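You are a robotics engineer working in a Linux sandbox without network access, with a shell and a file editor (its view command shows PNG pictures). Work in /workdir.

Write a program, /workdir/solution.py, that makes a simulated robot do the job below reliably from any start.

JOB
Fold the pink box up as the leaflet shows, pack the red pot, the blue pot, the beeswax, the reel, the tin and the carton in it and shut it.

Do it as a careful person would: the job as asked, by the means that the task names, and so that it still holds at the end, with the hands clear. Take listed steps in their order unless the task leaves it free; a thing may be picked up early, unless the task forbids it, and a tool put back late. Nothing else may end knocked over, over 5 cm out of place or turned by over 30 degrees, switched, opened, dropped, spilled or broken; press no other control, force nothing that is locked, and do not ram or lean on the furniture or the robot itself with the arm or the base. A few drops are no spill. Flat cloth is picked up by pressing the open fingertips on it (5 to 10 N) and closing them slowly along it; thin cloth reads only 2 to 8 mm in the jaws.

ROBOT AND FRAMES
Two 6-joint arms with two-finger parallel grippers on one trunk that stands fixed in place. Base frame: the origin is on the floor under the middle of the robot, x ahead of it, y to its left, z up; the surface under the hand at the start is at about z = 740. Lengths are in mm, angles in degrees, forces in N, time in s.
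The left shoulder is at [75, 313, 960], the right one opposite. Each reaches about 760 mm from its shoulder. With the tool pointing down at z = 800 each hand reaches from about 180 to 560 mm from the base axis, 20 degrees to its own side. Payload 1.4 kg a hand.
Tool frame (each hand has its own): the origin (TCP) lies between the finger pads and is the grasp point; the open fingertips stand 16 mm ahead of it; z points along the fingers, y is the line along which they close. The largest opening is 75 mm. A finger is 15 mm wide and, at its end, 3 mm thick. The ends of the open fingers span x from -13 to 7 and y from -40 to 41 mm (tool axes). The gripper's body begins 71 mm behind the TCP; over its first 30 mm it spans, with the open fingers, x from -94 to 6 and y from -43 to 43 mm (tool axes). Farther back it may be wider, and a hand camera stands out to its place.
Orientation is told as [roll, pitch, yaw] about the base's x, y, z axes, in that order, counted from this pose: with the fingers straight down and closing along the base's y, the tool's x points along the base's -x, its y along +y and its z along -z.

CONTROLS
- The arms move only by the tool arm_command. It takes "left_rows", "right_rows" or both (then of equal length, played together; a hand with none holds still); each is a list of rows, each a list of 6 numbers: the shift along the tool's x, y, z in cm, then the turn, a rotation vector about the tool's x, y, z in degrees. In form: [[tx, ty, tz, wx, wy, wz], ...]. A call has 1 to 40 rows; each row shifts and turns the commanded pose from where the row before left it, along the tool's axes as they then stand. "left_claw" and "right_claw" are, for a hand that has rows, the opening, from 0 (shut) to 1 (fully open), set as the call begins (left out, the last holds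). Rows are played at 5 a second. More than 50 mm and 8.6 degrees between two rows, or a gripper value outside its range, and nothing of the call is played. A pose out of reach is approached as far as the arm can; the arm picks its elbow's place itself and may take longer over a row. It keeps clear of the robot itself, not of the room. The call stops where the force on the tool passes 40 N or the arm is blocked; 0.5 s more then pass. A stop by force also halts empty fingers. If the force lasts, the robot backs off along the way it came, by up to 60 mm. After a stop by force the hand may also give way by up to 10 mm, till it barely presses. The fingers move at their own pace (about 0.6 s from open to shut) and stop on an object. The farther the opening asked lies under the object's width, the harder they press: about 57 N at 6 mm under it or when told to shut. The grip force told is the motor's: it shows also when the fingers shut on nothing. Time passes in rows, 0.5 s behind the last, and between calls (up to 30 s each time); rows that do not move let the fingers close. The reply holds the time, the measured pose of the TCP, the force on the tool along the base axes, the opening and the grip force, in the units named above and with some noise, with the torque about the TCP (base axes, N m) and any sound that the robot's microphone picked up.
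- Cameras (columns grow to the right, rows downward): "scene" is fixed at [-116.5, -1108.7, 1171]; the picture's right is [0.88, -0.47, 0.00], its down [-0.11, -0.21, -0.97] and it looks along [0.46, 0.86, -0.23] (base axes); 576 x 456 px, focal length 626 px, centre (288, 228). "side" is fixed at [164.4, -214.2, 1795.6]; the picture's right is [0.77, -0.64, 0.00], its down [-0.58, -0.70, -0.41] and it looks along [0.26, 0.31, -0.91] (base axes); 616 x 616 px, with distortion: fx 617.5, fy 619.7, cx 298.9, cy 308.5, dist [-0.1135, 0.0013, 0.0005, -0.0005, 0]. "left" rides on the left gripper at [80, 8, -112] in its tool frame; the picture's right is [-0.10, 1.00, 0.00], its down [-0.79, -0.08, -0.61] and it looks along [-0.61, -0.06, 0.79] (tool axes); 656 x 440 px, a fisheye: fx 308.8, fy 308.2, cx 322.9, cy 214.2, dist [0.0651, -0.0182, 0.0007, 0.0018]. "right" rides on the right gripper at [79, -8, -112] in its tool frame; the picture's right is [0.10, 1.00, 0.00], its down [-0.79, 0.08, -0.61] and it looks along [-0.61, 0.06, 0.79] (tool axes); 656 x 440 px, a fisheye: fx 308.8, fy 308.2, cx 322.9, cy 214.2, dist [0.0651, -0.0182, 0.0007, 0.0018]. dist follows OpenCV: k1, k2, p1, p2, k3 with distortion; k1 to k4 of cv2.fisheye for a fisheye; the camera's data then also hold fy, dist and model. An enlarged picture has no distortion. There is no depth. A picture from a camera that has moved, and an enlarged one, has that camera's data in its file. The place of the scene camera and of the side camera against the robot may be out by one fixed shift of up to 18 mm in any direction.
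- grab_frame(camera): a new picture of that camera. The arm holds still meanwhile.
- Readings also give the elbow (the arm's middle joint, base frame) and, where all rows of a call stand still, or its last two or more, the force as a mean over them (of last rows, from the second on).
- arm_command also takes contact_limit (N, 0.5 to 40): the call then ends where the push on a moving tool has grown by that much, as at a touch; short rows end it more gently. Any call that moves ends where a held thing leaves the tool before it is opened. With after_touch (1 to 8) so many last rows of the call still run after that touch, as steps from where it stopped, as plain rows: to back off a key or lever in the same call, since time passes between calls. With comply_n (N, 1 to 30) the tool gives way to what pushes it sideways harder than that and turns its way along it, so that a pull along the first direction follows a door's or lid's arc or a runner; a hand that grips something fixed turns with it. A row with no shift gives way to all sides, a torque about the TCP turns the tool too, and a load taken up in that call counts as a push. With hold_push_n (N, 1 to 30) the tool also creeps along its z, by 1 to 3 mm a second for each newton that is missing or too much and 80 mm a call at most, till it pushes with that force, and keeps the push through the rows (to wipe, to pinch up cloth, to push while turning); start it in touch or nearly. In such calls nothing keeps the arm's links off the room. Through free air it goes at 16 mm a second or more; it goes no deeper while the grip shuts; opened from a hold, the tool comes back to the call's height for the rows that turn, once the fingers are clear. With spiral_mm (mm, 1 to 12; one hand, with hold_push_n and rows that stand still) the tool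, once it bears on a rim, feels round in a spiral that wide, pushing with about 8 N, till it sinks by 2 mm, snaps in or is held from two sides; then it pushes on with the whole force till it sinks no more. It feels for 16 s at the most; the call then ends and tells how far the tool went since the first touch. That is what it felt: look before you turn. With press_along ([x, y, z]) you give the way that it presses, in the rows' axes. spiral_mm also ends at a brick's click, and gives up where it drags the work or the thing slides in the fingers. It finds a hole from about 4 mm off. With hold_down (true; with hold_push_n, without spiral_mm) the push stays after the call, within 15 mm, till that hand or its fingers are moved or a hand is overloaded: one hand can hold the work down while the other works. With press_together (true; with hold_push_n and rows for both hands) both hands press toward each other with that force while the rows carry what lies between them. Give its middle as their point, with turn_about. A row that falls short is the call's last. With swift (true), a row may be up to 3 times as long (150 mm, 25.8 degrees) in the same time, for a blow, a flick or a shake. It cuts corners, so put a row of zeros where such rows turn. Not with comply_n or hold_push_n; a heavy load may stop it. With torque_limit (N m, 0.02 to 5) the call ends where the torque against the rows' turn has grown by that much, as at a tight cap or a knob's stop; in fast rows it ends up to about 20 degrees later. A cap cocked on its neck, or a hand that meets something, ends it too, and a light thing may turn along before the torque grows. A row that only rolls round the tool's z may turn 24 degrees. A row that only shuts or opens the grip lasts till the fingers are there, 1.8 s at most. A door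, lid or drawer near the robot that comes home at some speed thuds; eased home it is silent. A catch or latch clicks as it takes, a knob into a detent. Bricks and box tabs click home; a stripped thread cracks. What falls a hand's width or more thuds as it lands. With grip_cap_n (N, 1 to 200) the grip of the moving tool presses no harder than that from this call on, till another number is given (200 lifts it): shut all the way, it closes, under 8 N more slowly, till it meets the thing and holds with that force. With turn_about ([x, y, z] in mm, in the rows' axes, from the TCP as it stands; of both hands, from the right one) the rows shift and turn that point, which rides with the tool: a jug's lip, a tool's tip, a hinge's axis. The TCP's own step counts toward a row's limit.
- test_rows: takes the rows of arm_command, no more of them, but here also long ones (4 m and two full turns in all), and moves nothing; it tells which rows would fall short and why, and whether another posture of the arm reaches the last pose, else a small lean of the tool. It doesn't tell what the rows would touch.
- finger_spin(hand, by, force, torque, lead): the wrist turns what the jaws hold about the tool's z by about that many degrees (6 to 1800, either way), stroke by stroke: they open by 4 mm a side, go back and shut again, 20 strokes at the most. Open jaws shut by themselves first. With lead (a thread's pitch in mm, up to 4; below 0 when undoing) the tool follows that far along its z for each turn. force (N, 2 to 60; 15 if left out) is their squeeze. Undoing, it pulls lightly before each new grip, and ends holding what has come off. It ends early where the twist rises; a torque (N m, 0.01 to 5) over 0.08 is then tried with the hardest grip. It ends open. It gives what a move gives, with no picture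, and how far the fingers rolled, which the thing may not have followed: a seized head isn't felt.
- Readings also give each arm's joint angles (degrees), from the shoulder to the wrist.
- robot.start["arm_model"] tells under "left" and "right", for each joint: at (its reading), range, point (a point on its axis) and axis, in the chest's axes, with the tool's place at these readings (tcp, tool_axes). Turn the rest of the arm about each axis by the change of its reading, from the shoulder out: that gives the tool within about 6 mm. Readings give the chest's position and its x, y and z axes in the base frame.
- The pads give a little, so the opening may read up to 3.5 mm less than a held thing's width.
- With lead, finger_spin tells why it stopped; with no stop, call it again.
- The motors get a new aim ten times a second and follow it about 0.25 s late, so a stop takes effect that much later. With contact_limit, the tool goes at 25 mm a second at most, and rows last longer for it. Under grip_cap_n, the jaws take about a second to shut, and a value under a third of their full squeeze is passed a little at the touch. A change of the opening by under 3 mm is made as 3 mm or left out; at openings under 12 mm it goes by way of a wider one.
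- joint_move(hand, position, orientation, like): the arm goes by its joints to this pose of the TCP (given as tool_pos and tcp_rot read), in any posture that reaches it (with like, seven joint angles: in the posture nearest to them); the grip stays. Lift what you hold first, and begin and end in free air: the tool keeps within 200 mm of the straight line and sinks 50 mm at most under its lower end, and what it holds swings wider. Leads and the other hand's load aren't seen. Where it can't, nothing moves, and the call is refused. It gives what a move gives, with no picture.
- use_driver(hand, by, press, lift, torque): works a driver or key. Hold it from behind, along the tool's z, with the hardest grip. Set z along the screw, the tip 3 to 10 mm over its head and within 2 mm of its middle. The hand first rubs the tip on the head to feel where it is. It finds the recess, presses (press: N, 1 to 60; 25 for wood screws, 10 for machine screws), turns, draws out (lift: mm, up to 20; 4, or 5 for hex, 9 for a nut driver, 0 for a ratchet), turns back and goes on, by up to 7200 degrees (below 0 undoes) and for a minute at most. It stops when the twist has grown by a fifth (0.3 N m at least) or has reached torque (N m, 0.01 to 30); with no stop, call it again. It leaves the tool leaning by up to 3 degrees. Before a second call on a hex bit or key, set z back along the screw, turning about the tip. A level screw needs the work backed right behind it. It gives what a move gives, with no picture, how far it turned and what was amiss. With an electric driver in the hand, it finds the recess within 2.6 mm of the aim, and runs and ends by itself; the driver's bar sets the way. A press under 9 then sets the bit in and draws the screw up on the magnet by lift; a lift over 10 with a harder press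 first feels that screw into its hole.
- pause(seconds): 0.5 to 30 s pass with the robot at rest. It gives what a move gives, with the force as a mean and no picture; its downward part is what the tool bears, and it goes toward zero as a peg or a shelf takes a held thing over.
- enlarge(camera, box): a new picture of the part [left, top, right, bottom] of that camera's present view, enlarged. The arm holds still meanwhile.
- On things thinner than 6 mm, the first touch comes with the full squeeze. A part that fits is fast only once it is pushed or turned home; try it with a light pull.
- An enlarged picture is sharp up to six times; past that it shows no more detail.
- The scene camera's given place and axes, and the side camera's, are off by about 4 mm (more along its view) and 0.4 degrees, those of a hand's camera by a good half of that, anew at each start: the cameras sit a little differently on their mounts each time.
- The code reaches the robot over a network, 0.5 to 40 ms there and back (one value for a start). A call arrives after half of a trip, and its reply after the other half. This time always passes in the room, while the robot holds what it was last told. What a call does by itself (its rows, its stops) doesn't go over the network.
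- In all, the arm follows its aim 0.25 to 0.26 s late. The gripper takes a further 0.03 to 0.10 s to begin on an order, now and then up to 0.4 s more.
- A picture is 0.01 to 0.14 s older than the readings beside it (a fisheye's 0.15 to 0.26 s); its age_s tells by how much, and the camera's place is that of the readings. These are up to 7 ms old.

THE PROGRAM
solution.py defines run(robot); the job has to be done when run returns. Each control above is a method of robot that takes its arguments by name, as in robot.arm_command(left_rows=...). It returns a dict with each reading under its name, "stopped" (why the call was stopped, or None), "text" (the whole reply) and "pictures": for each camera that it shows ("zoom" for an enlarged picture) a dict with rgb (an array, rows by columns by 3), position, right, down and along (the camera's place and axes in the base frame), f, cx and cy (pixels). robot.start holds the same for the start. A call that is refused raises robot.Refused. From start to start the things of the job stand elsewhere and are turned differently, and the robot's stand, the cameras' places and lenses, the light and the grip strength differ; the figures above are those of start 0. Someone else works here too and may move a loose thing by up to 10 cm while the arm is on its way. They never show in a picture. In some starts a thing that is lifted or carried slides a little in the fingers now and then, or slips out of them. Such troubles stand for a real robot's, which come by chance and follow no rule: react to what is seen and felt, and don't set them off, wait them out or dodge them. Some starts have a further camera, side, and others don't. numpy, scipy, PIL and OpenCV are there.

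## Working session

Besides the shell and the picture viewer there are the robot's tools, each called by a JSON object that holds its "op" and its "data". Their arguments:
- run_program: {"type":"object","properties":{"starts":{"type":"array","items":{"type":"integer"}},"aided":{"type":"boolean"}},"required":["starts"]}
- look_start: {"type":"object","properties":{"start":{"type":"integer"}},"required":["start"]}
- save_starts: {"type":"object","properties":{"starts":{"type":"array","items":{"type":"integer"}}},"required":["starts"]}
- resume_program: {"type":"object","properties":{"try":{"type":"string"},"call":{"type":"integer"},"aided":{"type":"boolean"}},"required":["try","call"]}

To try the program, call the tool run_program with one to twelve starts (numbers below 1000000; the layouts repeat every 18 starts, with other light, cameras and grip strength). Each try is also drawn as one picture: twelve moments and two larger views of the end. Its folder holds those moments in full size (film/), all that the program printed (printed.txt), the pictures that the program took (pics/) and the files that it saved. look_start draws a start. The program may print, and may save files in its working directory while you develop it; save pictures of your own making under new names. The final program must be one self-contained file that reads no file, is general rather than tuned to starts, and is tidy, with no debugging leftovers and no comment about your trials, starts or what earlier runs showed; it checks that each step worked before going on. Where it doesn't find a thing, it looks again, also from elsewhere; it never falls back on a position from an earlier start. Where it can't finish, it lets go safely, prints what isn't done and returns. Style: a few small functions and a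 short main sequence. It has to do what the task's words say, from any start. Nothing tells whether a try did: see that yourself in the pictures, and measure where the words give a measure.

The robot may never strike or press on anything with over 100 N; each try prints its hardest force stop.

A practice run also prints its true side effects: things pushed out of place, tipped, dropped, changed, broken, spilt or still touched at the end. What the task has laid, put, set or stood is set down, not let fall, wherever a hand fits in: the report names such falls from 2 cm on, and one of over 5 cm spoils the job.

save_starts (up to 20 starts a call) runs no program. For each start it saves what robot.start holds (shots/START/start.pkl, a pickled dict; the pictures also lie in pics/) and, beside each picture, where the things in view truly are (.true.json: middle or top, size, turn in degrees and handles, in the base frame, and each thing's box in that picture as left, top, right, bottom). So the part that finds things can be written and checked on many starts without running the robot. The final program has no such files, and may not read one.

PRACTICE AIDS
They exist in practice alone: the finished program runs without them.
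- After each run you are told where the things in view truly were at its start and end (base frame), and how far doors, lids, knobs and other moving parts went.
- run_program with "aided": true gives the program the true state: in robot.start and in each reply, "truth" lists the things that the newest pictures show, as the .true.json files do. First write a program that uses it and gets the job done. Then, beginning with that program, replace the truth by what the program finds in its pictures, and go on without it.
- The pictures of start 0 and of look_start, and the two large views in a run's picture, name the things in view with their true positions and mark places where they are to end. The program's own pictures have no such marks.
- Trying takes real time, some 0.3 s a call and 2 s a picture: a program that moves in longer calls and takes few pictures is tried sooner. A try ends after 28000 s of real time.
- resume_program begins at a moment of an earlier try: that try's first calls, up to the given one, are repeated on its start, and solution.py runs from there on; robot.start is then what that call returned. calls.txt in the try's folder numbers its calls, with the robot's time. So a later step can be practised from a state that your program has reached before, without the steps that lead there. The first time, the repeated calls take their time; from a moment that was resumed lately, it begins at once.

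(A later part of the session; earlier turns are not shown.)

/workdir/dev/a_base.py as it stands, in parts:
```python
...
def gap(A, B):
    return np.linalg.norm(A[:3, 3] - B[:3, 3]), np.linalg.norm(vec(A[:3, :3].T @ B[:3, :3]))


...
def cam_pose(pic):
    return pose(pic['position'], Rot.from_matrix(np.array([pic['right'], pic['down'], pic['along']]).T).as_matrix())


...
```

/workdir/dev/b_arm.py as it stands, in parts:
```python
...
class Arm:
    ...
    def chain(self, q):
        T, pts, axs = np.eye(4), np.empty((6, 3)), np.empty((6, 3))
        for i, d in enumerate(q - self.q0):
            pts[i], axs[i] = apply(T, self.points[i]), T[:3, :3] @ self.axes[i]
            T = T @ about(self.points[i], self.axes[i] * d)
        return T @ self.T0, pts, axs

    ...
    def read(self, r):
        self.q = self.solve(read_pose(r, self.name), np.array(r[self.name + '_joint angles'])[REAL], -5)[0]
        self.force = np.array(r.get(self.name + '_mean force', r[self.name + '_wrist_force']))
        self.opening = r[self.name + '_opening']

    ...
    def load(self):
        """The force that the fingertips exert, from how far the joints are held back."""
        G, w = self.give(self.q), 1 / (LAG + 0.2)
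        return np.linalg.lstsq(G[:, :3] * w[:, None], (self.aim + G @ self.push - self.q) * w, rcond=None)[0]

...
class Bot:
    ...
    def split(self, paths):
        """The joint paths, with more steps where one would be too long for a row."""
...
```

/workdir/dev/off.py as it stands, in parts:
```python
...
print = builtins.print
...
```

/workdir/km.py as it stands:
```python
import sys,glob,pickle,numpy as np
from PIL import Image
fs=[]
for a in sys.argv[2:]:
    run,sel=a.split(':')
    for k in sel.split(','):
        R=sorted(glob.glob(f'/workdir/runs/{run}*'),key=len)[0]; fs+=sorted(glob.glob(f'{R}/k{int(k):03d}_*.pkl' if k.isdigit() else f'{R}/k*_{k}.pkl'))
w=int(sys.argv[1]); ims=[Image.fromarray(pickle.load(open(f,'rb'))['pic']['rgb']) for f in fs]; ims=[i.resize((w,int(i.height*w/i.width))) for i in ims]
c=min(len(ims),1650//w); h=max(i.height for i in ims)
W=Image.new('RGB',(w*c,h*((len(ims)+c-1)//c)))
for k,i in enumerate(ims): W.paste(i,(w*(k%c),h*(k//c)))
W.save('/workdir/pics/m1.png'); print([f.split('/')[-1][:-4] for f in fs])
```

View /workdir/runs/087_start0/film/11_1017s.png

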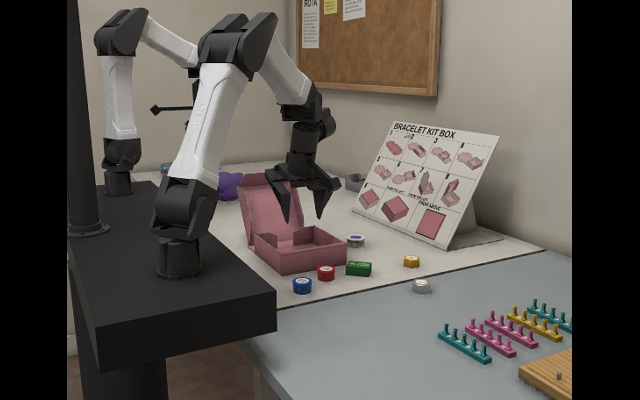

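```bash
cd /workdir && for s in 3 4 7 11 13 15; do echo == $s; awk '/CHECKPOINT edges/{f=1} /CHECKPOINT gathered/{f=0} f' runs/087_start$s/log.txt | cut -c1-150 | sed 's/(array//; s/ e([^)]*)//' | head -24; done
```

```text
== 3
CHECKPOINT edges 410 t=810
   red pot 0.93 [602. 360.] 0.0 was [600.  362.5] ([600.4, 363.2, 751. ]), -87.0, 0)
took red pot left -173 25 l (173,420,6) d(4,0,1) F(1,0,-1) o36 | [380, -36, 742, -7] flap=53.0
down True l (23,-136,7) d(2,2,2) F(2,-1,-2) o36 | [380, -36, 742, -7] 
   blue pot 0.82 [679.5 120. ] 0.0 was [677.5 122.5] ([678. , 120.7, 751. ]), 113.0, 0)
took blue pot left 164 39 l (280,192,8) d(3,2,2) F(0,-0,-1) o0 | [380, -36, 742, -7] 
down False l (280,192,8) d(3,2,2) F(0,-0,-1) o0 | [380, -36, 742, -7] 
   blue pot 0.00 [549.5 -10. ] 0.0 was [679.5 120. ] ([617.7, 163.3, 751. ]), 109.0, 0)
   blue pot 0.34 [618.5 161. ] 0.0 was [679.5 120. ] ([617.7, 163.3, 751. ]), 109.0, 0)
   blue pot 0.44 [618.5 161. ] 0.0 was [679.5 120. ] ([617.7, 163.3, 751. ]), 109.0, 0)
   blue pot 0.84 [619.  164.5] 0.0 was [618.5 161. ] ([617.7, 163.3, 751. ]), 109.0, 0)
took blue pot left 166 25 l (213,227,7) d(3,0,2) F(1,-0,-1) o37 | [380, -36, 742, -7] 
down True l (-31,-181,8) d(3,1,3) F(-0,-0,-2) o37 | [380, -36, 742, -7] 
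   reel 0.68 [595.5  84. ] 0.0 was [595.  85.] ([591.2,  85.1, 750. ]), 80.0, 0)
took reel left 158 25 l (200,145,7) d(3,2,2) F(1,-0,-1) o45 | [380, -36, 742, -7] 
down True l (130,-14,7) d(3,-1,2) F(-1,0,-2) o45 | [380, -36, 742, -7] 
   tin 0.66 [606.5 296. ] 0.0 was [607.5 300. ] ([605.8, 299.2, 749. ]), 70.0, 0)
took tin left -180 32 l (185,357,5) d(3,1,-1) F(3,0,-1) o34 | [380, -36, 742, -7] 
down True l (119,-114,7) d(3,-0,1) F(-3,2,-2) o34 | [380, -36, 742, -7] 
   carton 0.65 [643.  -6.] 42.0 was [642.5  -5. ] ([641.8,  -6.5, 750. ]), -139.0, 0)
took carton right 222 39 r (259,63,8) d(4,-1,2) F(0,0,-1) o33 | [380, -36, 742, -7] 
FAILED the right hand does not reach [ 431. -274.  820.] (280, [ -5. 115.   5.  87.  55. -69.])
== 4
CHECKPOINT edges 384 t=750
   red pot 0.89 [568.  56.] 0.0 was [567.5  52.5] ([569.1,  55.3, 751. ]), -143.0, 0)
took red pot left 154 25 l (181,120,4) d(2,-1,-0) F(1,-0,-0) o36 | [369, -38, 742, -8] flap=54.7
down True l (27,-129,6) d(-1,2,2) F(-0,0,-1) o36 | [369, -38, 742, -8] 
   reel 0.88 [585.5 235. ] 0.0 was [585.  237.5] ([587.9, 233.1, 750. ]), 22.0, 0)
took reel left 173 25 l (171,303,5) d(-0,1,0) F(3,-0,-1) o45 | [369, -38, 742, -8] 
down True l (-41,-156,8) d(0,-3,3) F(0,-0,-3) o45 | [369, -38, 742, -8] 
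   carton 0.65 [675.  -92.5] 42.0 was [670.  -97.5] ([673.6, -94.7, 750. ]), -138.0, 0)
took carton right 222 46 r (305,-8,7) d(0,-1,1) F(2,1,-1) o33 | [369, -38, 742, -8] 
down True r (98,-128,5) d(-2,-1,-1) F(0,1,-2) o33 | [369, -38, 742, -8] 
   carton 0.72 [ 456.07 -181.1 ] 78.0 was [ 455.57 -184.6 ] ([ 453.8, -181.6,  750. ]), -103.0, 0)
took carton right -102 25 r (99,-129,4) d(0,-3,-1) F(1,1,-2) o33 | [369, -38, 742, -8] 
down True r (98,-131,4) d(-3,-2,-1) F(1,0,-2) o33 | [369, -38, 742, -8] 
   carton 0.70 [ 457.18 -182.22] 78.0 was [ 455.18 -185.72] ([ 453.8, -181.6,  750. ]), -104.0, 0)
took carton right 258 25 r (97,-127,3) d(-3,-0,-2) F(1,1,-1) o33 | [369, -38, 742, -8] 
down True r (98,-130,3) d(-2,-1,-2) F(-1,-1,-3) o33 | [369, -38, 742, -8] 
   carton 0.72 [ 456.42 -182.7 ] 78.0 was [ 455.92 -184.7 ] ([ 453.8, -181.6,  750. ]), -104.0, 0)
took carton right -102 25 r (98,-129,3) d(-1,-2,-1) F(2,1,-2) o33 | [369, -38, 742, -8] 
down True r (99,-131,3) d(-2,-2,-1) F(0,-0,-2) o33 | [369, -38, 742, -8] 
   carton 0.71 [ 457.88 -182.35] 78.0 was [ 455.88 -185.85] ([ 454.8, -181.6,  750. ]), -103.0, 0)
took carton right 258 25 r (98,-128,3) d(-2,-1,-1) F(-0,0,-2) o33 | [369, -38, 742, -8] 
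down True r (98,-130,4) d(-2,-2,-1) F(-1,1,-1) o33 | [369, -38, 742, -8] 
   carton 0.72 [ 456.11 -183.23] 78.0 was [ 455.61 -185.23] ([ 454.8, -181.6,  750. ]), -104.0, 0)
took carton right -102 25 r (97,-130,3) d(-2,-2,-2) F(-0,0,-1) o33 | [369, -38, 742, -8] 
== 7
CHECKPOINT edges 396 t=774
   red pot 0.90 [538.5 132.5] 0.0 was [542.5 135. ] ([541.3, 132.6, 751. ]), 111.0, 0)
took red pot left 161 25 l (155,181,4) d(0,-1,-1) F(2,-1,-1) o36 | [384, -34, 742, -5] flap=50.5
down True l (26,-136,7) d(-1,-0,2) F(-0,-0,-2) o36 | [384, -34, 742, -5] 
   blue pot 0.74 [661. 139.] 0.0 was [635.  147.5] ([636.4, 144.6, 751. ]), 173.0, 0)
   blue pot 0.33 [606. 153.] 0.0 was [661. 139.] ([636.4, 144.6, 751. ]), 173.0, 0)
   blue pot 0.72 [622.5 148.5] 0.0 was [661. 139.] ([636.4, 144.6, 751. ]), 173.0, 0)
   blue pot 0.79 [636.5 143. ] 0.0 was [622.5 148.5] ([636.4, 144.6, 751. ]), 173.0, 0)
   blue pot 0.54 [673. 133.] 0.0 was [636.5 143. ] ([636.4, 144.6, 751. ]), 173.0, 0)
   blue pot 0.20 [598.5 154.5] 0.0 was [673. 133.] ([636.4, 144.6, 751. ]), 173.0, 0)
   blue pot 0.32 [606.  154.5] 0.0 was [673. 133.] ([636.4, 144.6, 751. ]), 173.0, 0)
   blue pot 0.74 [630. 147.] 0.0 was [673. 133.] ([636.4, 144.6, 751. ]), 173.0, 0)
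   blue pot 0.50 [674.  135.5] 0.0 was [630. 147.] ([636.4, 144.6, 751. ]), 173.0, 0)
   blue pot 0.00 [544.    5.5] 0.0 was [674.  135.5] ([636.4, 144.6, 751. ]), 173.0, 0)
   blue pot 0.80 [634.  146.5] 0.0 was [674.  135.5] ([636.4, 144.6, 751. ]), 173.0, 0)
   blue pot 0.50 [679.5 133.5] 0.0 was [634.  146.5] ([636.4, 144.6, 751. ]), 173.0, 0)
   blue pot 0.35 [611. 152.] 0.0 was [679.5 133.5] ([636.4, 144.6, 751. ]), 173.0, 0)
   blue pot 0.80 [635.  144.5] 0.0 was [679.5 133.5] ([636.4, 144.6, 751. ]), 173.0, 0)
   blue pot 0.47 [688. 127.] 0.0 was [635.  144.5] ([636.4, 144.6, 751. ]), 173.0, 0)
   blue pot 0.00 [609.  139.5] 0.0 was [688. 127.] ([636.4, 144.6, 751. ]), 173.0, 0)
   blue pot 0.85 [634.5 144. ] 0.0 was [688. 127.] ([636.4, 144.6, 751. ]), 173.0, 0)
   blue pot 0.46 [690.5 129.5] 0.0 was [634.5 144. ] ([636.4, 144.6, 751. ]), 173.0, 0)
   blue pot 0.15 [620.5 149.5] 0.0 was [690.5 129.5] ([636.4, 144.6, 751. ]), 173.0, 0)
   blue pot 0.88 [635.5 146.5] 0.0 was [690.5 129.5] ([636.4, 144.6, 751. ]), 173.0, 0)
== 11
CHECKPOINT edges 479 t=912
   red pot 0.91 [561.29  53.69] 0.0 was [565.29  54.69] ([560.8,  55.7, 751. ]), -176.0, 0)
took red pot left 154 25 l (185,99,5) d(2,-0,0) F(3,-1,-1) o36 | [382, -31, 742, -4] 
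down True l (24,-139,7) d(1,-1,2) F(-1,-0,-2) o36 | [382, -31, 742, -4] 
   carton 0.68 [567.47 -41.8 ] 174.0 was [565.47 -40.8 ] ([567.1, -42.3, 750. ]), -2.0, 0)
took carton right -186 25 r (198,6,5) d(1,2,-0) F(4,2,-0) o33 | [382, -31, 742, -4] 
down True r (-53,-141,3) d(-3,-1,-2) F(1,0,-4) o33 | [382, -31, 742, -4] 
   carton 0.66 [ 312.78 -176.89] 84.0 was [ 310.78 -172.89] ([ 312.6, -173.1,  750. ]), 88.0, 0)
took carton right 264 25 r (-52,-147,3) d(-1,-2,-2) F(-1,1,-2) o33 | [382, -31, 742, -4] 
down True r (-53,-140,3) d(-3,-1,-2) F(-0,-0,-4) o33 | [382, -31, 742, -4] 
   carton 0.64 [ 313.18 -170.82] 90.0 was [ 311.18 -172.82] ([ 312.5, -167.1,  750. ]), 89.0, 0)
took carton right -90 25 r (-52,-140,3) d(-1,-1,-2) F(-1,0,-3) o33 | [382, -31, 742, -4] 
down True r (-54,-141,3) d(-3,-1,-2) F(-0,1,-4) o33 | [382, -31, 742, -4] 
   carton 0.69 [ 310.93 -169.4 ] 84.0 was [ 310.43 -172.9 ] ([ 311.5, -167.1,  750. ]), 86.0, 0)
took carton right 264 25 r (-54,-139,3) d(-1,-1,-2) F(-0,1,-4) o33 | [382, -31, 742, -4] 
down True r (-54,-140,4) d(-4,-0,-1) F(0,0,-1) o33 | [382, -31, 742, -4] 
   carton 0.63 [ 310.36 -168.4 ] 90.0 was [ 309.86 -171.9 ] ([ 310.5, -167.1,  750. ]), 89.0, 0)
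took carton right -90 25 r (-56,-138,3) d(-2,-2,-2) F(-0,0,-3) o33 | [382, -31, 742, -4] 
down True r (-53,-140,3) d(-3,-1,-2) F(0,-1,-3) o33 | [382, -31, 742, -4] 
   carton 0.68 [ 311.55 -172.3 ] 84.0 was [ 311.05 -172.8 ] ([ 312.6, -169.1,  750. ]), 86.0, 0)
took carton right 264 25 r (-55,-140,3) d(-2,-0,-2) F(-0,1,-3) o33 | [382, -31, 742, -4] 
down True r (-54,-139,3) d(-3,1,-2) F(-1,1,-3) o33 | [382, -31, 742, -4] 
   carton 0.67 [ 309.51 -169.19] 84.0 was [ 310.51 -171.19] ([ 311.5, -166.1,  750. ]), 87.0, 0)
took carton right -96 25 r (-57,-138,3) d(-2,-1,-2) F(-0,0,-2) o33 | [382, -31, 742, -4] 
== 13
CHECKPOINT edges 373 t=741
   red pot 0.80 [662.5 249. ] 0.0 was [672.5 250. ] ([676.6, 247.5, 751. ]), 114.0, 0)
took red pot left 175 32 l (282,273,5) d(-1,1,-0) F(3,-1,-1) o0 | [386, -37, 742, 3] flap=56.6
down False l (282,273,5) d(-1,1,-0) F(3,-1,-1) o0 | [386, -37, 742, 3] 
   red pot 0.80 [688.5 246.5] 0.0 was [662.5 249. ] ([687.6, 247.4, 751. ]), 117.0, 0)
   red pot 0.86 [687.5 247. ] 0.0 was [688.5 246.5] ([687.6, 247.4, 751. ]), 117.0, 0)
took red pot left 175 39 l (307,269,6) d(-1,0,-0) F(1,-0,-1) o37 | [386, -37, 742, 3] 
down True l (-15,-139,7) d(-1,1,1) F(0,-1,-2) o37 | [386, -37, 742, 3] 
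   reel 0.66 [599.5 103.5] 0.0 was [597.5 100. ] ([596.3, 102.6, 750. ]), -136.0, 0)
took reel left 160 25 l (212,129,5) d(-1,0,0) F(2,-1,-1) o45 | [386, -37, 742, 3] 
down True l (124,14,6) d(-2,-0,1) F(-1,-0,-2) o45 | [386, -37, 742, 3] 
   carton 0.66 [ 700. -111.] 84.0 was [ 695.  -117.5] ([ 699.9, -112.6,  750. ]), -94.0, 0)
took carton right 174 46 r (305,-88,7) d(-0,1,1) F(5,2,-1) o49 | [386, -37, 742, 3] 
down True r (57,-138,5) d(-3,0,-2) F(-1,-1,-2) o49 | [386, -37, 742, 3] 
   blue pot 0.69 [696.5 -29.5] 0.0 was [690.  -37.5] ([694.1, -32.6, 751. ]), -118.0, 0)
drawn r (258,-25,66) d(-1,-2,-2) F(-1,0,1) o0 | [386, -37, 742, 3] 
   blue pot 0.71 [666.66 -50.27] 0.0 was [670.66 -40.27] ([666. , -49.5, 751. ]), -118.0, 0)
   blue pot 0.76 [668.66 -49.77] 0.0 was [666.66 -50.27] ([666. , -49.5, 751. ]), -118.0, 0)
took blue pot right -158 39 r (280,-22,18) d(4,3,12) F(-2,-1,-2) o58 | [386, -37, 742, 3] 
down False r (280,-22,18) d(4,3,12) F(-2,-1,-2) o58 | [386, -37, 742, 3] 
   blue pot 0.46 [706.66 -31.27] 0.0 was [668.66 -49.77] ([666. , -49.5, 751. ]), -118.0, 0)
   blue pot 0.00 [ 576.66 -161.27] 0.0 was [706.66 -31.27] ([666. , -49.5, 751. ]), -118.0, 0)
   blue pot 0.68 [684.66 -38.27] 0.0 was [706.66 -31.27] ([666. , -49.5, 751. ]), -118.0, 0)
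   blue pot 0.73 [668.66 -46.77] 0.0 was [684.66 -38.27] ([666. , -49.5, 751. ]), -118.0, 0)
== 15
CHECKPOINT edges 405 t=795
   red pot 0.92 [588.5 -11.5] 0.0 was [585. -15.] ([585.4, -12.7, 751. ]), 144.0, 0)
took red pot right -152 32 r (203,18,6) d(0,1,1) F(2,2,-1) o36 | [399, -33, 742, 2] 
down True r (-10,-136,4) d(-4,-0,-2) F(-1,0,-1) o36 | [399, -33, 742, 2] 
   blue pot 0.78 [622. 240.] 0.0 was [620.  242.5] ([621.6, 243.4, 751. ]), -16.0, 0)
took blue pot left 174 32 l (246,265,7) d(1,-1,2) F(1,-0,-1) o36 | [399, -33, 742, 2] flap=57.7
down True l (64,-143,10) d(-1,-1,5) F(1,-0,-2) o36 | [399, -33, 742, 2] 
   beeswax 0.87 [ 644.5 -190.5] 0.0 was [ 642.5 -192.5] ([ 644. , -191.6,  749. ]), 149.0, 0)
took beeswax right -170 32 r (252,-164,6) d(0,0,1) F(1,1,-1) o0 | [399, -33, 742, 2] 
down False r (252,-164,6) d(0,0,1) F(1,1,-1) o0 | [399, -33, 742, 2] 
   beeswax 0.85 [ 658.5 -131.5] 0.0 was [ 644.5 -190.5] ([ 656.8, -128.5,  749. ]), 153.0, 0)
   beeswax 0.88 [ 657.5 -128. ] 0.0 was [ 658.5 -131.5] ([ 656.8, -128.5,  749. ]), 153.0, 0)
took beeswax right -164 39 r (269,-103,7) d(1,-1,1) F(1,0,-1) o35 | [399, -33, 742, 2] 
down True r (136,-141,5) d(-3,1,-1) F(-0,-0,-1) o35 | [399, -33, 742, 2] 
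   reel 0.64 [715. 371.] 0.0 was [710. 375.] ([708.1, 374.7, 750. ]), -98.0, 0)
took reel left -173 39 l (345,395,18) d(2,1,13) F(10,2,-4) o66 | [399, -33, 742, 2] 
down False l (345,395,18) d(2,1,13) F(10,2,-4) o66 | [399, -33, 742, 2] 
   reel 0.56 [697.5 370. ] 0.0 was [715. 371.] ([708.1, 374.7, 750. ]), -98.0, 0)
   reel 0.11 [657.5 369. ] 0.0 was [697.5 370. ] ([708.1, 374.7, 750. ]), -98.0, 0)
   reel 0.25 [710.  373.5] 0.0 was [697.5 370. ] ([708.1, 374.7, 750. ]), -98.0, 0)
   reel 0.47 [708.5 373.5] 0.0 was [697.5 370. ] ([708.1, 374.7, 750. ]), -98.0, 0)
took reel left -174 39 l (336,397,6) d(-1,0,0) F(1,0,-1) o45 | [399, -33, 742, 2] 
down True l (192,11,8) d(-1,-1,2) F(-1,-0,-2) o45 | [399, -33, 742, 2] 
   reel 0.67 [583.8  -11.75] 0.0 was [577.3  -16.75] ([582.4, -13.8, 750. ]), -105.0, 0)
```

```bash
cd /workdir && cat t4.py; cat dev/dry.py; cat dev/c3_cal.py
```

```text
exec(open('/workdir/dev/dry.py').read())
import time
def sight_good(bot,good,clasp):
    park(bot,other(clasp.h))
    T=[T for T in (clasp.at(good.spot,90,35),clasp.at(good.spot,55,35),clasp.at(good.spot,40,110)) if reaches(bot,clasp.h,T,3.5)]
    reach(bot,clasp.h,T[0],75); return True
def carry(bot,good,clasp,goal,toward,floor):
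    at, to = lambda *z: clasp.at(good.spot, *z), lambda z,b=0: clasp.at(goal, z, b, toward)
    move(bot,clasp.h,[at(10,45),at(0,0),at(CARRY,0),to(CARRY),to(0),to(CARRY),to(CARRY,35)],clasp.width)
    if not floor: print(f'{good.name[:4]}:{clasp.h[0]}{clasp.lean}{rnd(goal)}',end=' ')
    good.spot=goal; good.yaw+=toward-clasp.toward; return True
def report(bot,tag,*a):
    if tag=='drawn': print('DRAWN',end=' ')
def spot_good(*a): return True
SV=pickle.load(open('/tmp/startviews.pkl','rb'))
for n in map(int,sys.argv[1:]):
    t0=time.time(); b=Dry(n); T=things(n); print(n,end=': ')
    s=np.arange(-460,461,12.); b.spots=np.dstack(np.meshgrid(450+s,s,indexing='ij')).reshape(-1,2)
    foot=T['teal peg bar']['centre'][0]+250 if 'teal peg bar' in T else 686
    b.room=np.minimum(np.minimum(foot-b.spots[:,0],b.spots[:,0]-410),np.minimum(b.spots[:,1]+420,420-b.spots[:,1]))
    way=np.sign(b.box[0,0]); b.home=flat_pose(385, -40 * way, 90 - 90 * way)
    print(f'foot {foot:.0f} home {b.home[0,3]:.0f}',end=' ')
    b.test('cal',lambda b:[stand(b,s,np.clip(0.6 * apply(b.box, [0, 70, 0])[1] - 15, -130, 130)) for s in SIGHTS]+[stand(b,s) for s in SURVEYS])
    b.test('clear',clear_table); b.test('drag',drag,b.home)
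    b.angles.update({k:90 for k in ('side+','side-','fear+','fear-','bear+','bear-','front','wing+','wing-')},roll=180,flap=50)
    b.test('gather',gather); b.angles.update(back=47,lid=8)
    b.test('pack',lambda b:[pack(b,g) for g in b.goods]); print(f'{time.time()-t0:.0f}s')
"""Kinematics-only run."""
exec(open('/workdir/dev/off.py').read())
def report(*a): pass
def checkpoint(*a): pass
def keep(*a,**k): pass
def look(bot,h,v,names,side=None):
    lean, side = (18, own(bot, h)) if side is None else (8, side)
    reach(bot, h, finger(bot, np.array([0, v, 95]), np.cross(UP, side), turned(UP, side, lean), side), 75, hold=1)
class Dry(Bot):
    def __init__(s,n=7,box=None,**angles):
        class R:
            start=globals()['start'](n)
            def pause(**k): return s.reply
        Bot.__init__(s,R)
        t=things(n); s.box=flat_pose(*(box or (*t['pink box']['centre'][:2],t['pink box']['yaw'])))
        s.angles=dict(dict.fromkeys([*NAMES,'roll'],0.0),**angles); s.goods=goods()
        for g in s.goods: g.spot,g.yaw=np.array(t[g.name]['centre'][:2]),t[g.name]['yaw']
        way=np.sign(s.box[0,0]); s.back,s.front=HANDS[::int(way)]
        s.reset()
    def take(s,r): pass
    def reset(s): s.worst=dict(margin=99,plate=999,hands=999,off=0,rows=0,table=999)
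    def play(s,paths,hold=0,**o):
        paths=s.split(paths)
        for h,p in paths.items():
            a=s.arms[h]
            if h+'_claw' in o: a.opening=max(o[h+'_claw']*75, 45 if o.get('grip_cap_n',200)<15 else 0)
            rows=a.rows(p)[0]
            big=max(max(np.linalg.norm(r[:3])/5,np.linalg.norm(r[3:])/8.6) for r in rows)
            if big>1: print('ROW TOO LONG',big)
        for i in range(len(p)):
            for h,p in paths.items():
                a=s.arms[h]; a.aim,a.push=p[i]; a.q=a.aim.copy()
                q=a.q+a.offset; qc=q+a.give(q)@a.push
                w=s.worst
                w['margin']=min(w['margin'],np.minimum(qc-a.lo,a.hi-qc).min())
                w['plate']=min(w['plate'],plate_gap(body(a,q,a.opening)),plate_gap(body(a,qc,a.opening)))
                w['off']=max(w['off'],gap(a.chain(qc)[0],a.chain(q)[0])[0])
                S=body(a,q,a.opening); w['table']=min(w['table'],(S[:,2]-S[:,3]).min()-TABLE)
            L,R=[body(a,a.q,a.opening) for a in s.arms.values()]
            w['hands']=min(w['hands'],(np.linalg.norm(L[:,None,:3]-R[None,:,:3],axis=2)-L[:,None,3]-R[None,:,3]).min())
            w['rows']+=1
        return True
    def anchor(s,h): pass
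    def test(s,tag,f,*a,**k):
        s.reset()
        try: f(s,*a,**k)
        except Failed as e: print('  FAILED',e)
        print(tag,' '.join(f'{k}={v:.0f}' for k,v in s.worst.items()),end=' | ')


# For the left hand (the right one mirrors it): fingertips, yaw, and lean toward +x and +y.
SURVEYS = [((420, 170, 980), 0, (22, 0)), ((340, 200, 990), 0, (0, 0)), ((440, 290, 960), 10, (30, 0)), ((400, 110, 975), -20, (20, 0))]
SIGHTS = [((300, 130, 880), -30, (0, 0)), ((290, 110, 810), -100, (0, -20)), ((420, 130, 800), 0, (20, 0)),
          ((430, 110, 860), -70, (15, -15)), ((350, 170, 810), -50, (25, 15))]
# How far joints, camera mount and the arm's seat may be from what is told.
DOUBT = [0.6, 0.8, 0.8, 2.5, 1.5, 2.5, 2, 2, 2, 0.25, 0.25, 0.25, 10, 3, 3, 0.5, 0.8, 0.1]


def stand(bot, stance, shift=0.0, **options):
    (x, y, z), yaw, (ahead, aside) = stance
    ends = {}
    for h, arm in bot.arms.items():
        R = rotv([arm.side * aside, -ahead, 0]) @ rpy(0, 0, arm.side * yaw)
        ends[h] = pose([x, arm.side * y + shift, z] - TIP * R[:, 2], R)
    bot.swing(**ends, hold=1, **options)
    for h in HANDS:
        bot.anchor(h)


def sight(bot, pictures=None):
    """What both hand cameras tell of their poses against the flat blank."""
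    shots = []
    for h, arm in bot.arms.items():
        view, C = View(pictures[h] if pictures else bot.picture(h)), arm.eye()
        guesses = blank_guesses(view.pic, C) + [bot.box] * (bot.box is not None)
        K, weight, good = max((fit_flat(view, inv(B) @ C) for B in guesses), key=lambda fit: fit[2])
        keep(bot, 'cal', h, view.pic, K=K, weight=weight, good=good)
        if good > 80:
            shots.append((h, arm.q, K, weight))
            B = C @ inv(K)
            bot.box = flat_pose(B[0, 3], B[1, 3], bearing(B[:, 0]))
    return shots


def calibrate(bot, sets):
    """Fit both arms and the blank's pose in each set of shots; gives the worst shot's misfit."""
    def misfit(x):
        for arm, y in zip(bot.arms.values(), x[:36].reshape(2, 18)):
            arm.offset, arm.mount = y[:6], arm.told_mount @ nudge(y[6:12])
            arm.seat = pose(y[12:15]) @ about(arm.points[0], y[15:])
        out = [x[:36] / np.tile(DOUBT, 2)]
        for shots, y in zip(sets, x[36:].reshape(-1, 3)):
            bot.box = flat_pose(*y)
            for h, q, K, weight in shots:
                D = inv(bot.box @ K) @ bot.arms[h].eye(q)
                out.append(weight @ np.r_[D[:3, 3], vec(D[:3, :3])])
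        return np.concatenate(out)

    rough = [bot.arms[h].eye(q) @ inv(K) for h, q, K, _ in (shots[-1] for shots in sets)]
    fit = least_squares(misfit, np.r_[np.zeros(36), np.ravel([[*B[:2, 3], bearing(B[:, 0])] for B in rough])], x_scale='jac', max_nfev=8)
    bot.fit = fit
    return np.linalg.norm(misfit(fit.x)[36:].reshape(-1, 6), axis=1).max()
```

```bash
cd /workdir && ls runs/087_start7 | grep item | head -8; ls runs/087_start13 | grep item | head -12; python3 km.py 540 087_start7:56,57,58 087_start13:52,54,57
```

```text
k055_item.pkl
k056_item.pkl
k057_item.pkl
k058_item.pkl
k059_item.pkl
k060_item.pkl
k061_item.pkl
k062_item.pkl
k052_item.pkl
k053_item.pkl
k054_item.pkl
k055_item.pkl
k056_item.pkl
k057_item.pkl
k058_item.pkl
k059_item.pkl
k060_item.pkl
k061_item.pkl
k062_item.pkl
k063_item.pkl
['k056_item', 'k057_item', 'k058_item', 'k052_item', 'k054_item', 'k057_item']
```

View /workdir/pics/m1.png

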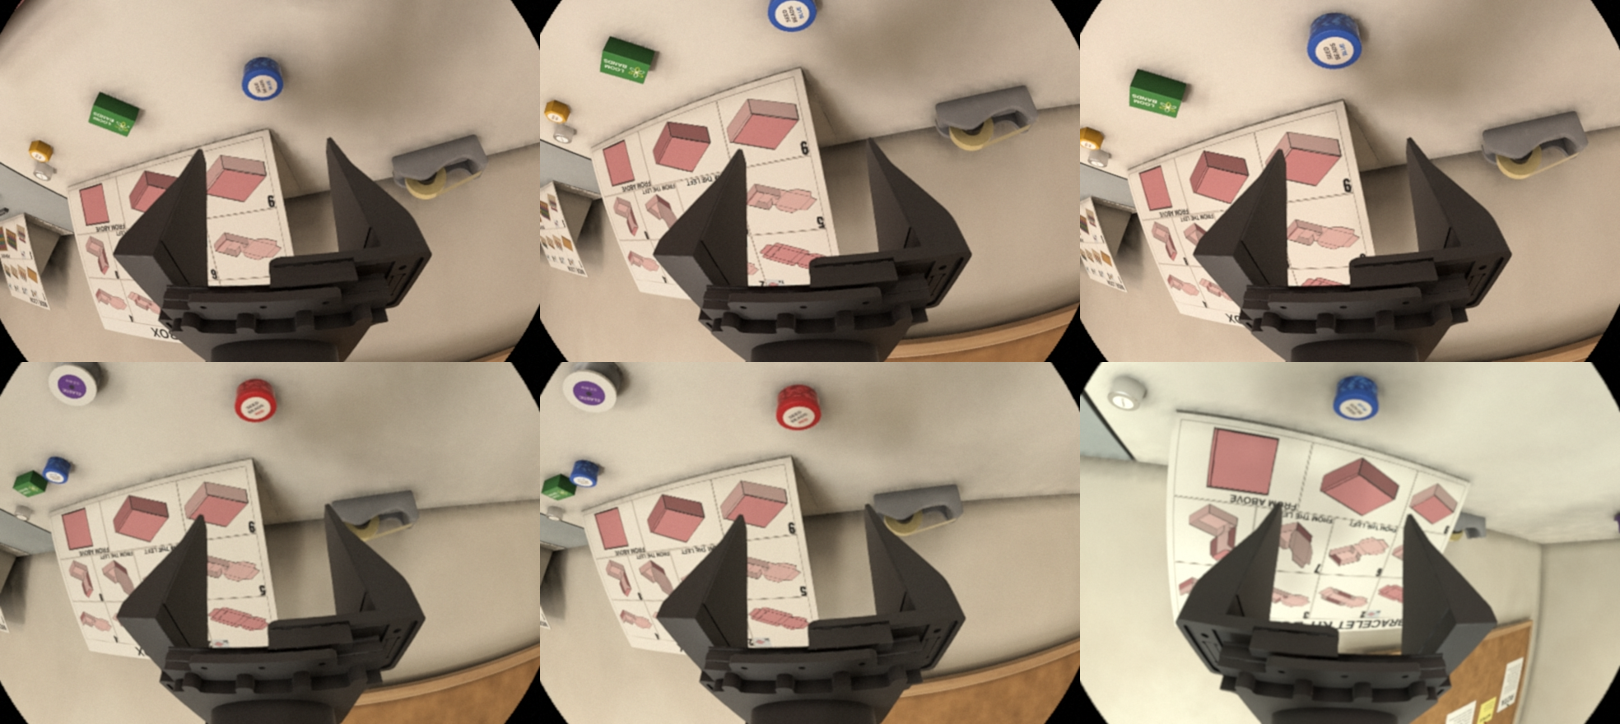

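```bash
cd /workdir && cat dev/off.py | head -30; cat > t9.py <<'E'
exec(open('/workdir/dev/off.py').read())
import glob
for run in sys.argv[1:]:
    n,st,arms,state,things_=pickle.load(open(f'/workdir/runs/{run}/ck_edges.pkl','rb'))
    b=Bot(type('R',(),dict(start=st)))
    out=[]
    for f in sorted(glob.glob(f'/workdir/runs/{run}/k*.pkl')):
        k=pickle.load(open(f,'rb')); a=b.arms[k['h']]
        d,t=gap(a.chain(k['q'])[0]@a.told_mount,cam_pose(k['pic']))
        if d>0.7 or t>0.3: out.append(f"{f.split('/')[-1][1:-4]}:{d:.1f}/{t:.1f}")
    print(run,*out[:14])
E
python3 t9.py 087_start7 087_start13 087_start15 087_start0 087_start3; grep -n "grab_frame" -B3 runs/087_start7/calls.txt | sed -n '215,235p' | cut -c1-200
```

```text
import pickle, json, sys, glob, builtins, os
os.chdir('/tmp')
exec(open('/workdir/solution.py').read())
print = builtins.print
def start(n): return pickle.load(open(f'/workdir/shots/{n}/start.pkl','rb'))
def things(n):
    out={}
    for f in glob.glob(f'/workdir/shots/{n}/pics/*.true.json'):
        d=json.load(open(f))
        for t in (d if isinstance(d,list) else d.get('things',d)): out.setdefault(t['name'],t)
    return out
def kept(run,tag=''):
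    return [dict(pickle.load(open(f,'rb')),file=f) for f in sorted(glob.glob(f'/workdir/runs/{run}/k[0-9]*{tag}.pkl'))]
def offbot(s):
    class R: start=s
    return Bot(R)
def hand_points(w=0):
    P=[]
    for s in (1,-1):
        for x,t,z in ((5.5,1.7,16),(-5.5,1.7,16),(6,5,0),(-15,5,0),(6,6.5,-10),(-26,6.5,-10),(6,15,-34),(-48,15,-34),(6,24,-52),(-94,10,-55)):
            P.append((x,s*(w/2+t),z))
        P+=[(x,s*43,z) for x in (8,-94,-45) for z in (-71,-88)]
    P+=[(-44+29*np.cos(a),29*np.sin(a),z) for a in np.arange(8)*np.pi/4 for z in (-110,-150,-195)]
    P+=[(88+a,b,-118+c) for a in (-16,16) for b in (-22,22) for c in (-16,16)]
    return np.array(P,float)
def body(arm,q,w=0):
    """points with radii"""
    T,p,x=arm.chain(q)
    H=apply(T,hand_points(w))
    S=[(p[2]+t*(p[3]-p[2]),32) for t in np.linspace(0,1,7)]+[(p[4],35),(p[3],38)]
087_start7 005_cal:0.8/0.2 006_cal:1.5/0.0 010_cal:1.2/0.1 018_cal:1.1/0.0 021_cal:0.8/0.1 022_cal:0.8/0.1 025_look:0.9/0.1 026_look:1.2/0.0 027_look:1.1/0.1 028_look:1.1/0.0 029_look:1.0/0.1 030_look:1.0/0.1 031_look:1.1/0.1 032_look:1.1/0.1
087_start13 004_cal:0.8/0.1 005_cal:1.0/0.2 006_cal:1.6/0.2 009_cal:1.0/0.2 010_cal:1.2/0.1 012_cal:1.0/0.1 017_cal:1.1/0.2 018_cal:1.7/0.2 022_cal:0.9/0.2 024_cal:1.3/0.2 025_look:1.3/0.2 026_look:1.6/0.2 027_look:1.3/0.2 028_look:1.6/0.2
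087_start15 004_cal:0.8/0.1 006_cal:1.6/0.1 010_cal:1.3/0.1 011_cal:0.8/0.1 012_cal:1.0/0.0 017_cal:1.0/0.1 018_cal:1.9/0.1 019_cal:0.7/0.1 020_cal:0.8/0.1 022_cal:1.3/0.1 024_cal:1.1/0.1 025_look:1.6/0.1 026_look:1.7/0.1 027_look:1.9/0.1
087_start0 006_cal:0.8/0.2 019_cal:1.0/0.1 020_cal:1.2/0.0 023_cal:0.8/0.1 024_cal:0.8/0.1 025_cal:0.8/0.1 027_look:1.1/0.1 028_look:1.1/0.0 029_look:1.0/0.0 030_look:1.1/0.1 031_look:1.2/0.1 032_look:1.1/0.0 033_look:1.1/0.1 034_look:1.1/0.1
087_start3 005_cal:1.4/0.1 006_cal:2.0/0.0 009_cal:1.3/0.1 010_cal:1.4/0.1 011_cal:0.7/0.1 012_cal:1.1/0.1 014_survey:0.8/0.1 016_cal:1.0/0.2 017_cal:0.8/0.0 018_cal:1.7/0.1 021_cal:0.9/0.1 022_cal:1.5/0.1 024_cal:1.0/0.1 025_look:1.7/0.1
426:426 811.5 s grab_frame
427-427 812.6 s arm_command
428:428 812.6 s grab_frame
429-429 814.5 s arm_command
430:430 814.5 s grab_frame
431-431 816.3 s arm_command
432:432 816.3 s grab_frame
433-433 817.5 s arm_command
434:434 817.5 s grab_frame
435-435 819.4 s arm_command
436:436 819.4 s grab_frame
437-437 821.1 s arm_command
438:438 821.1 s grab_frame
439-439 822.4 s arm_command
440:440 822.4 s grab_frame
441-441 824.2 s arm_command
442:442 824.2 s grab_frame
443-443 825.8 s arm_command
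444:444 825.8 s grab_frame
445-445 827.0 s arm_command
446:446 827.0 s grab_frame
```

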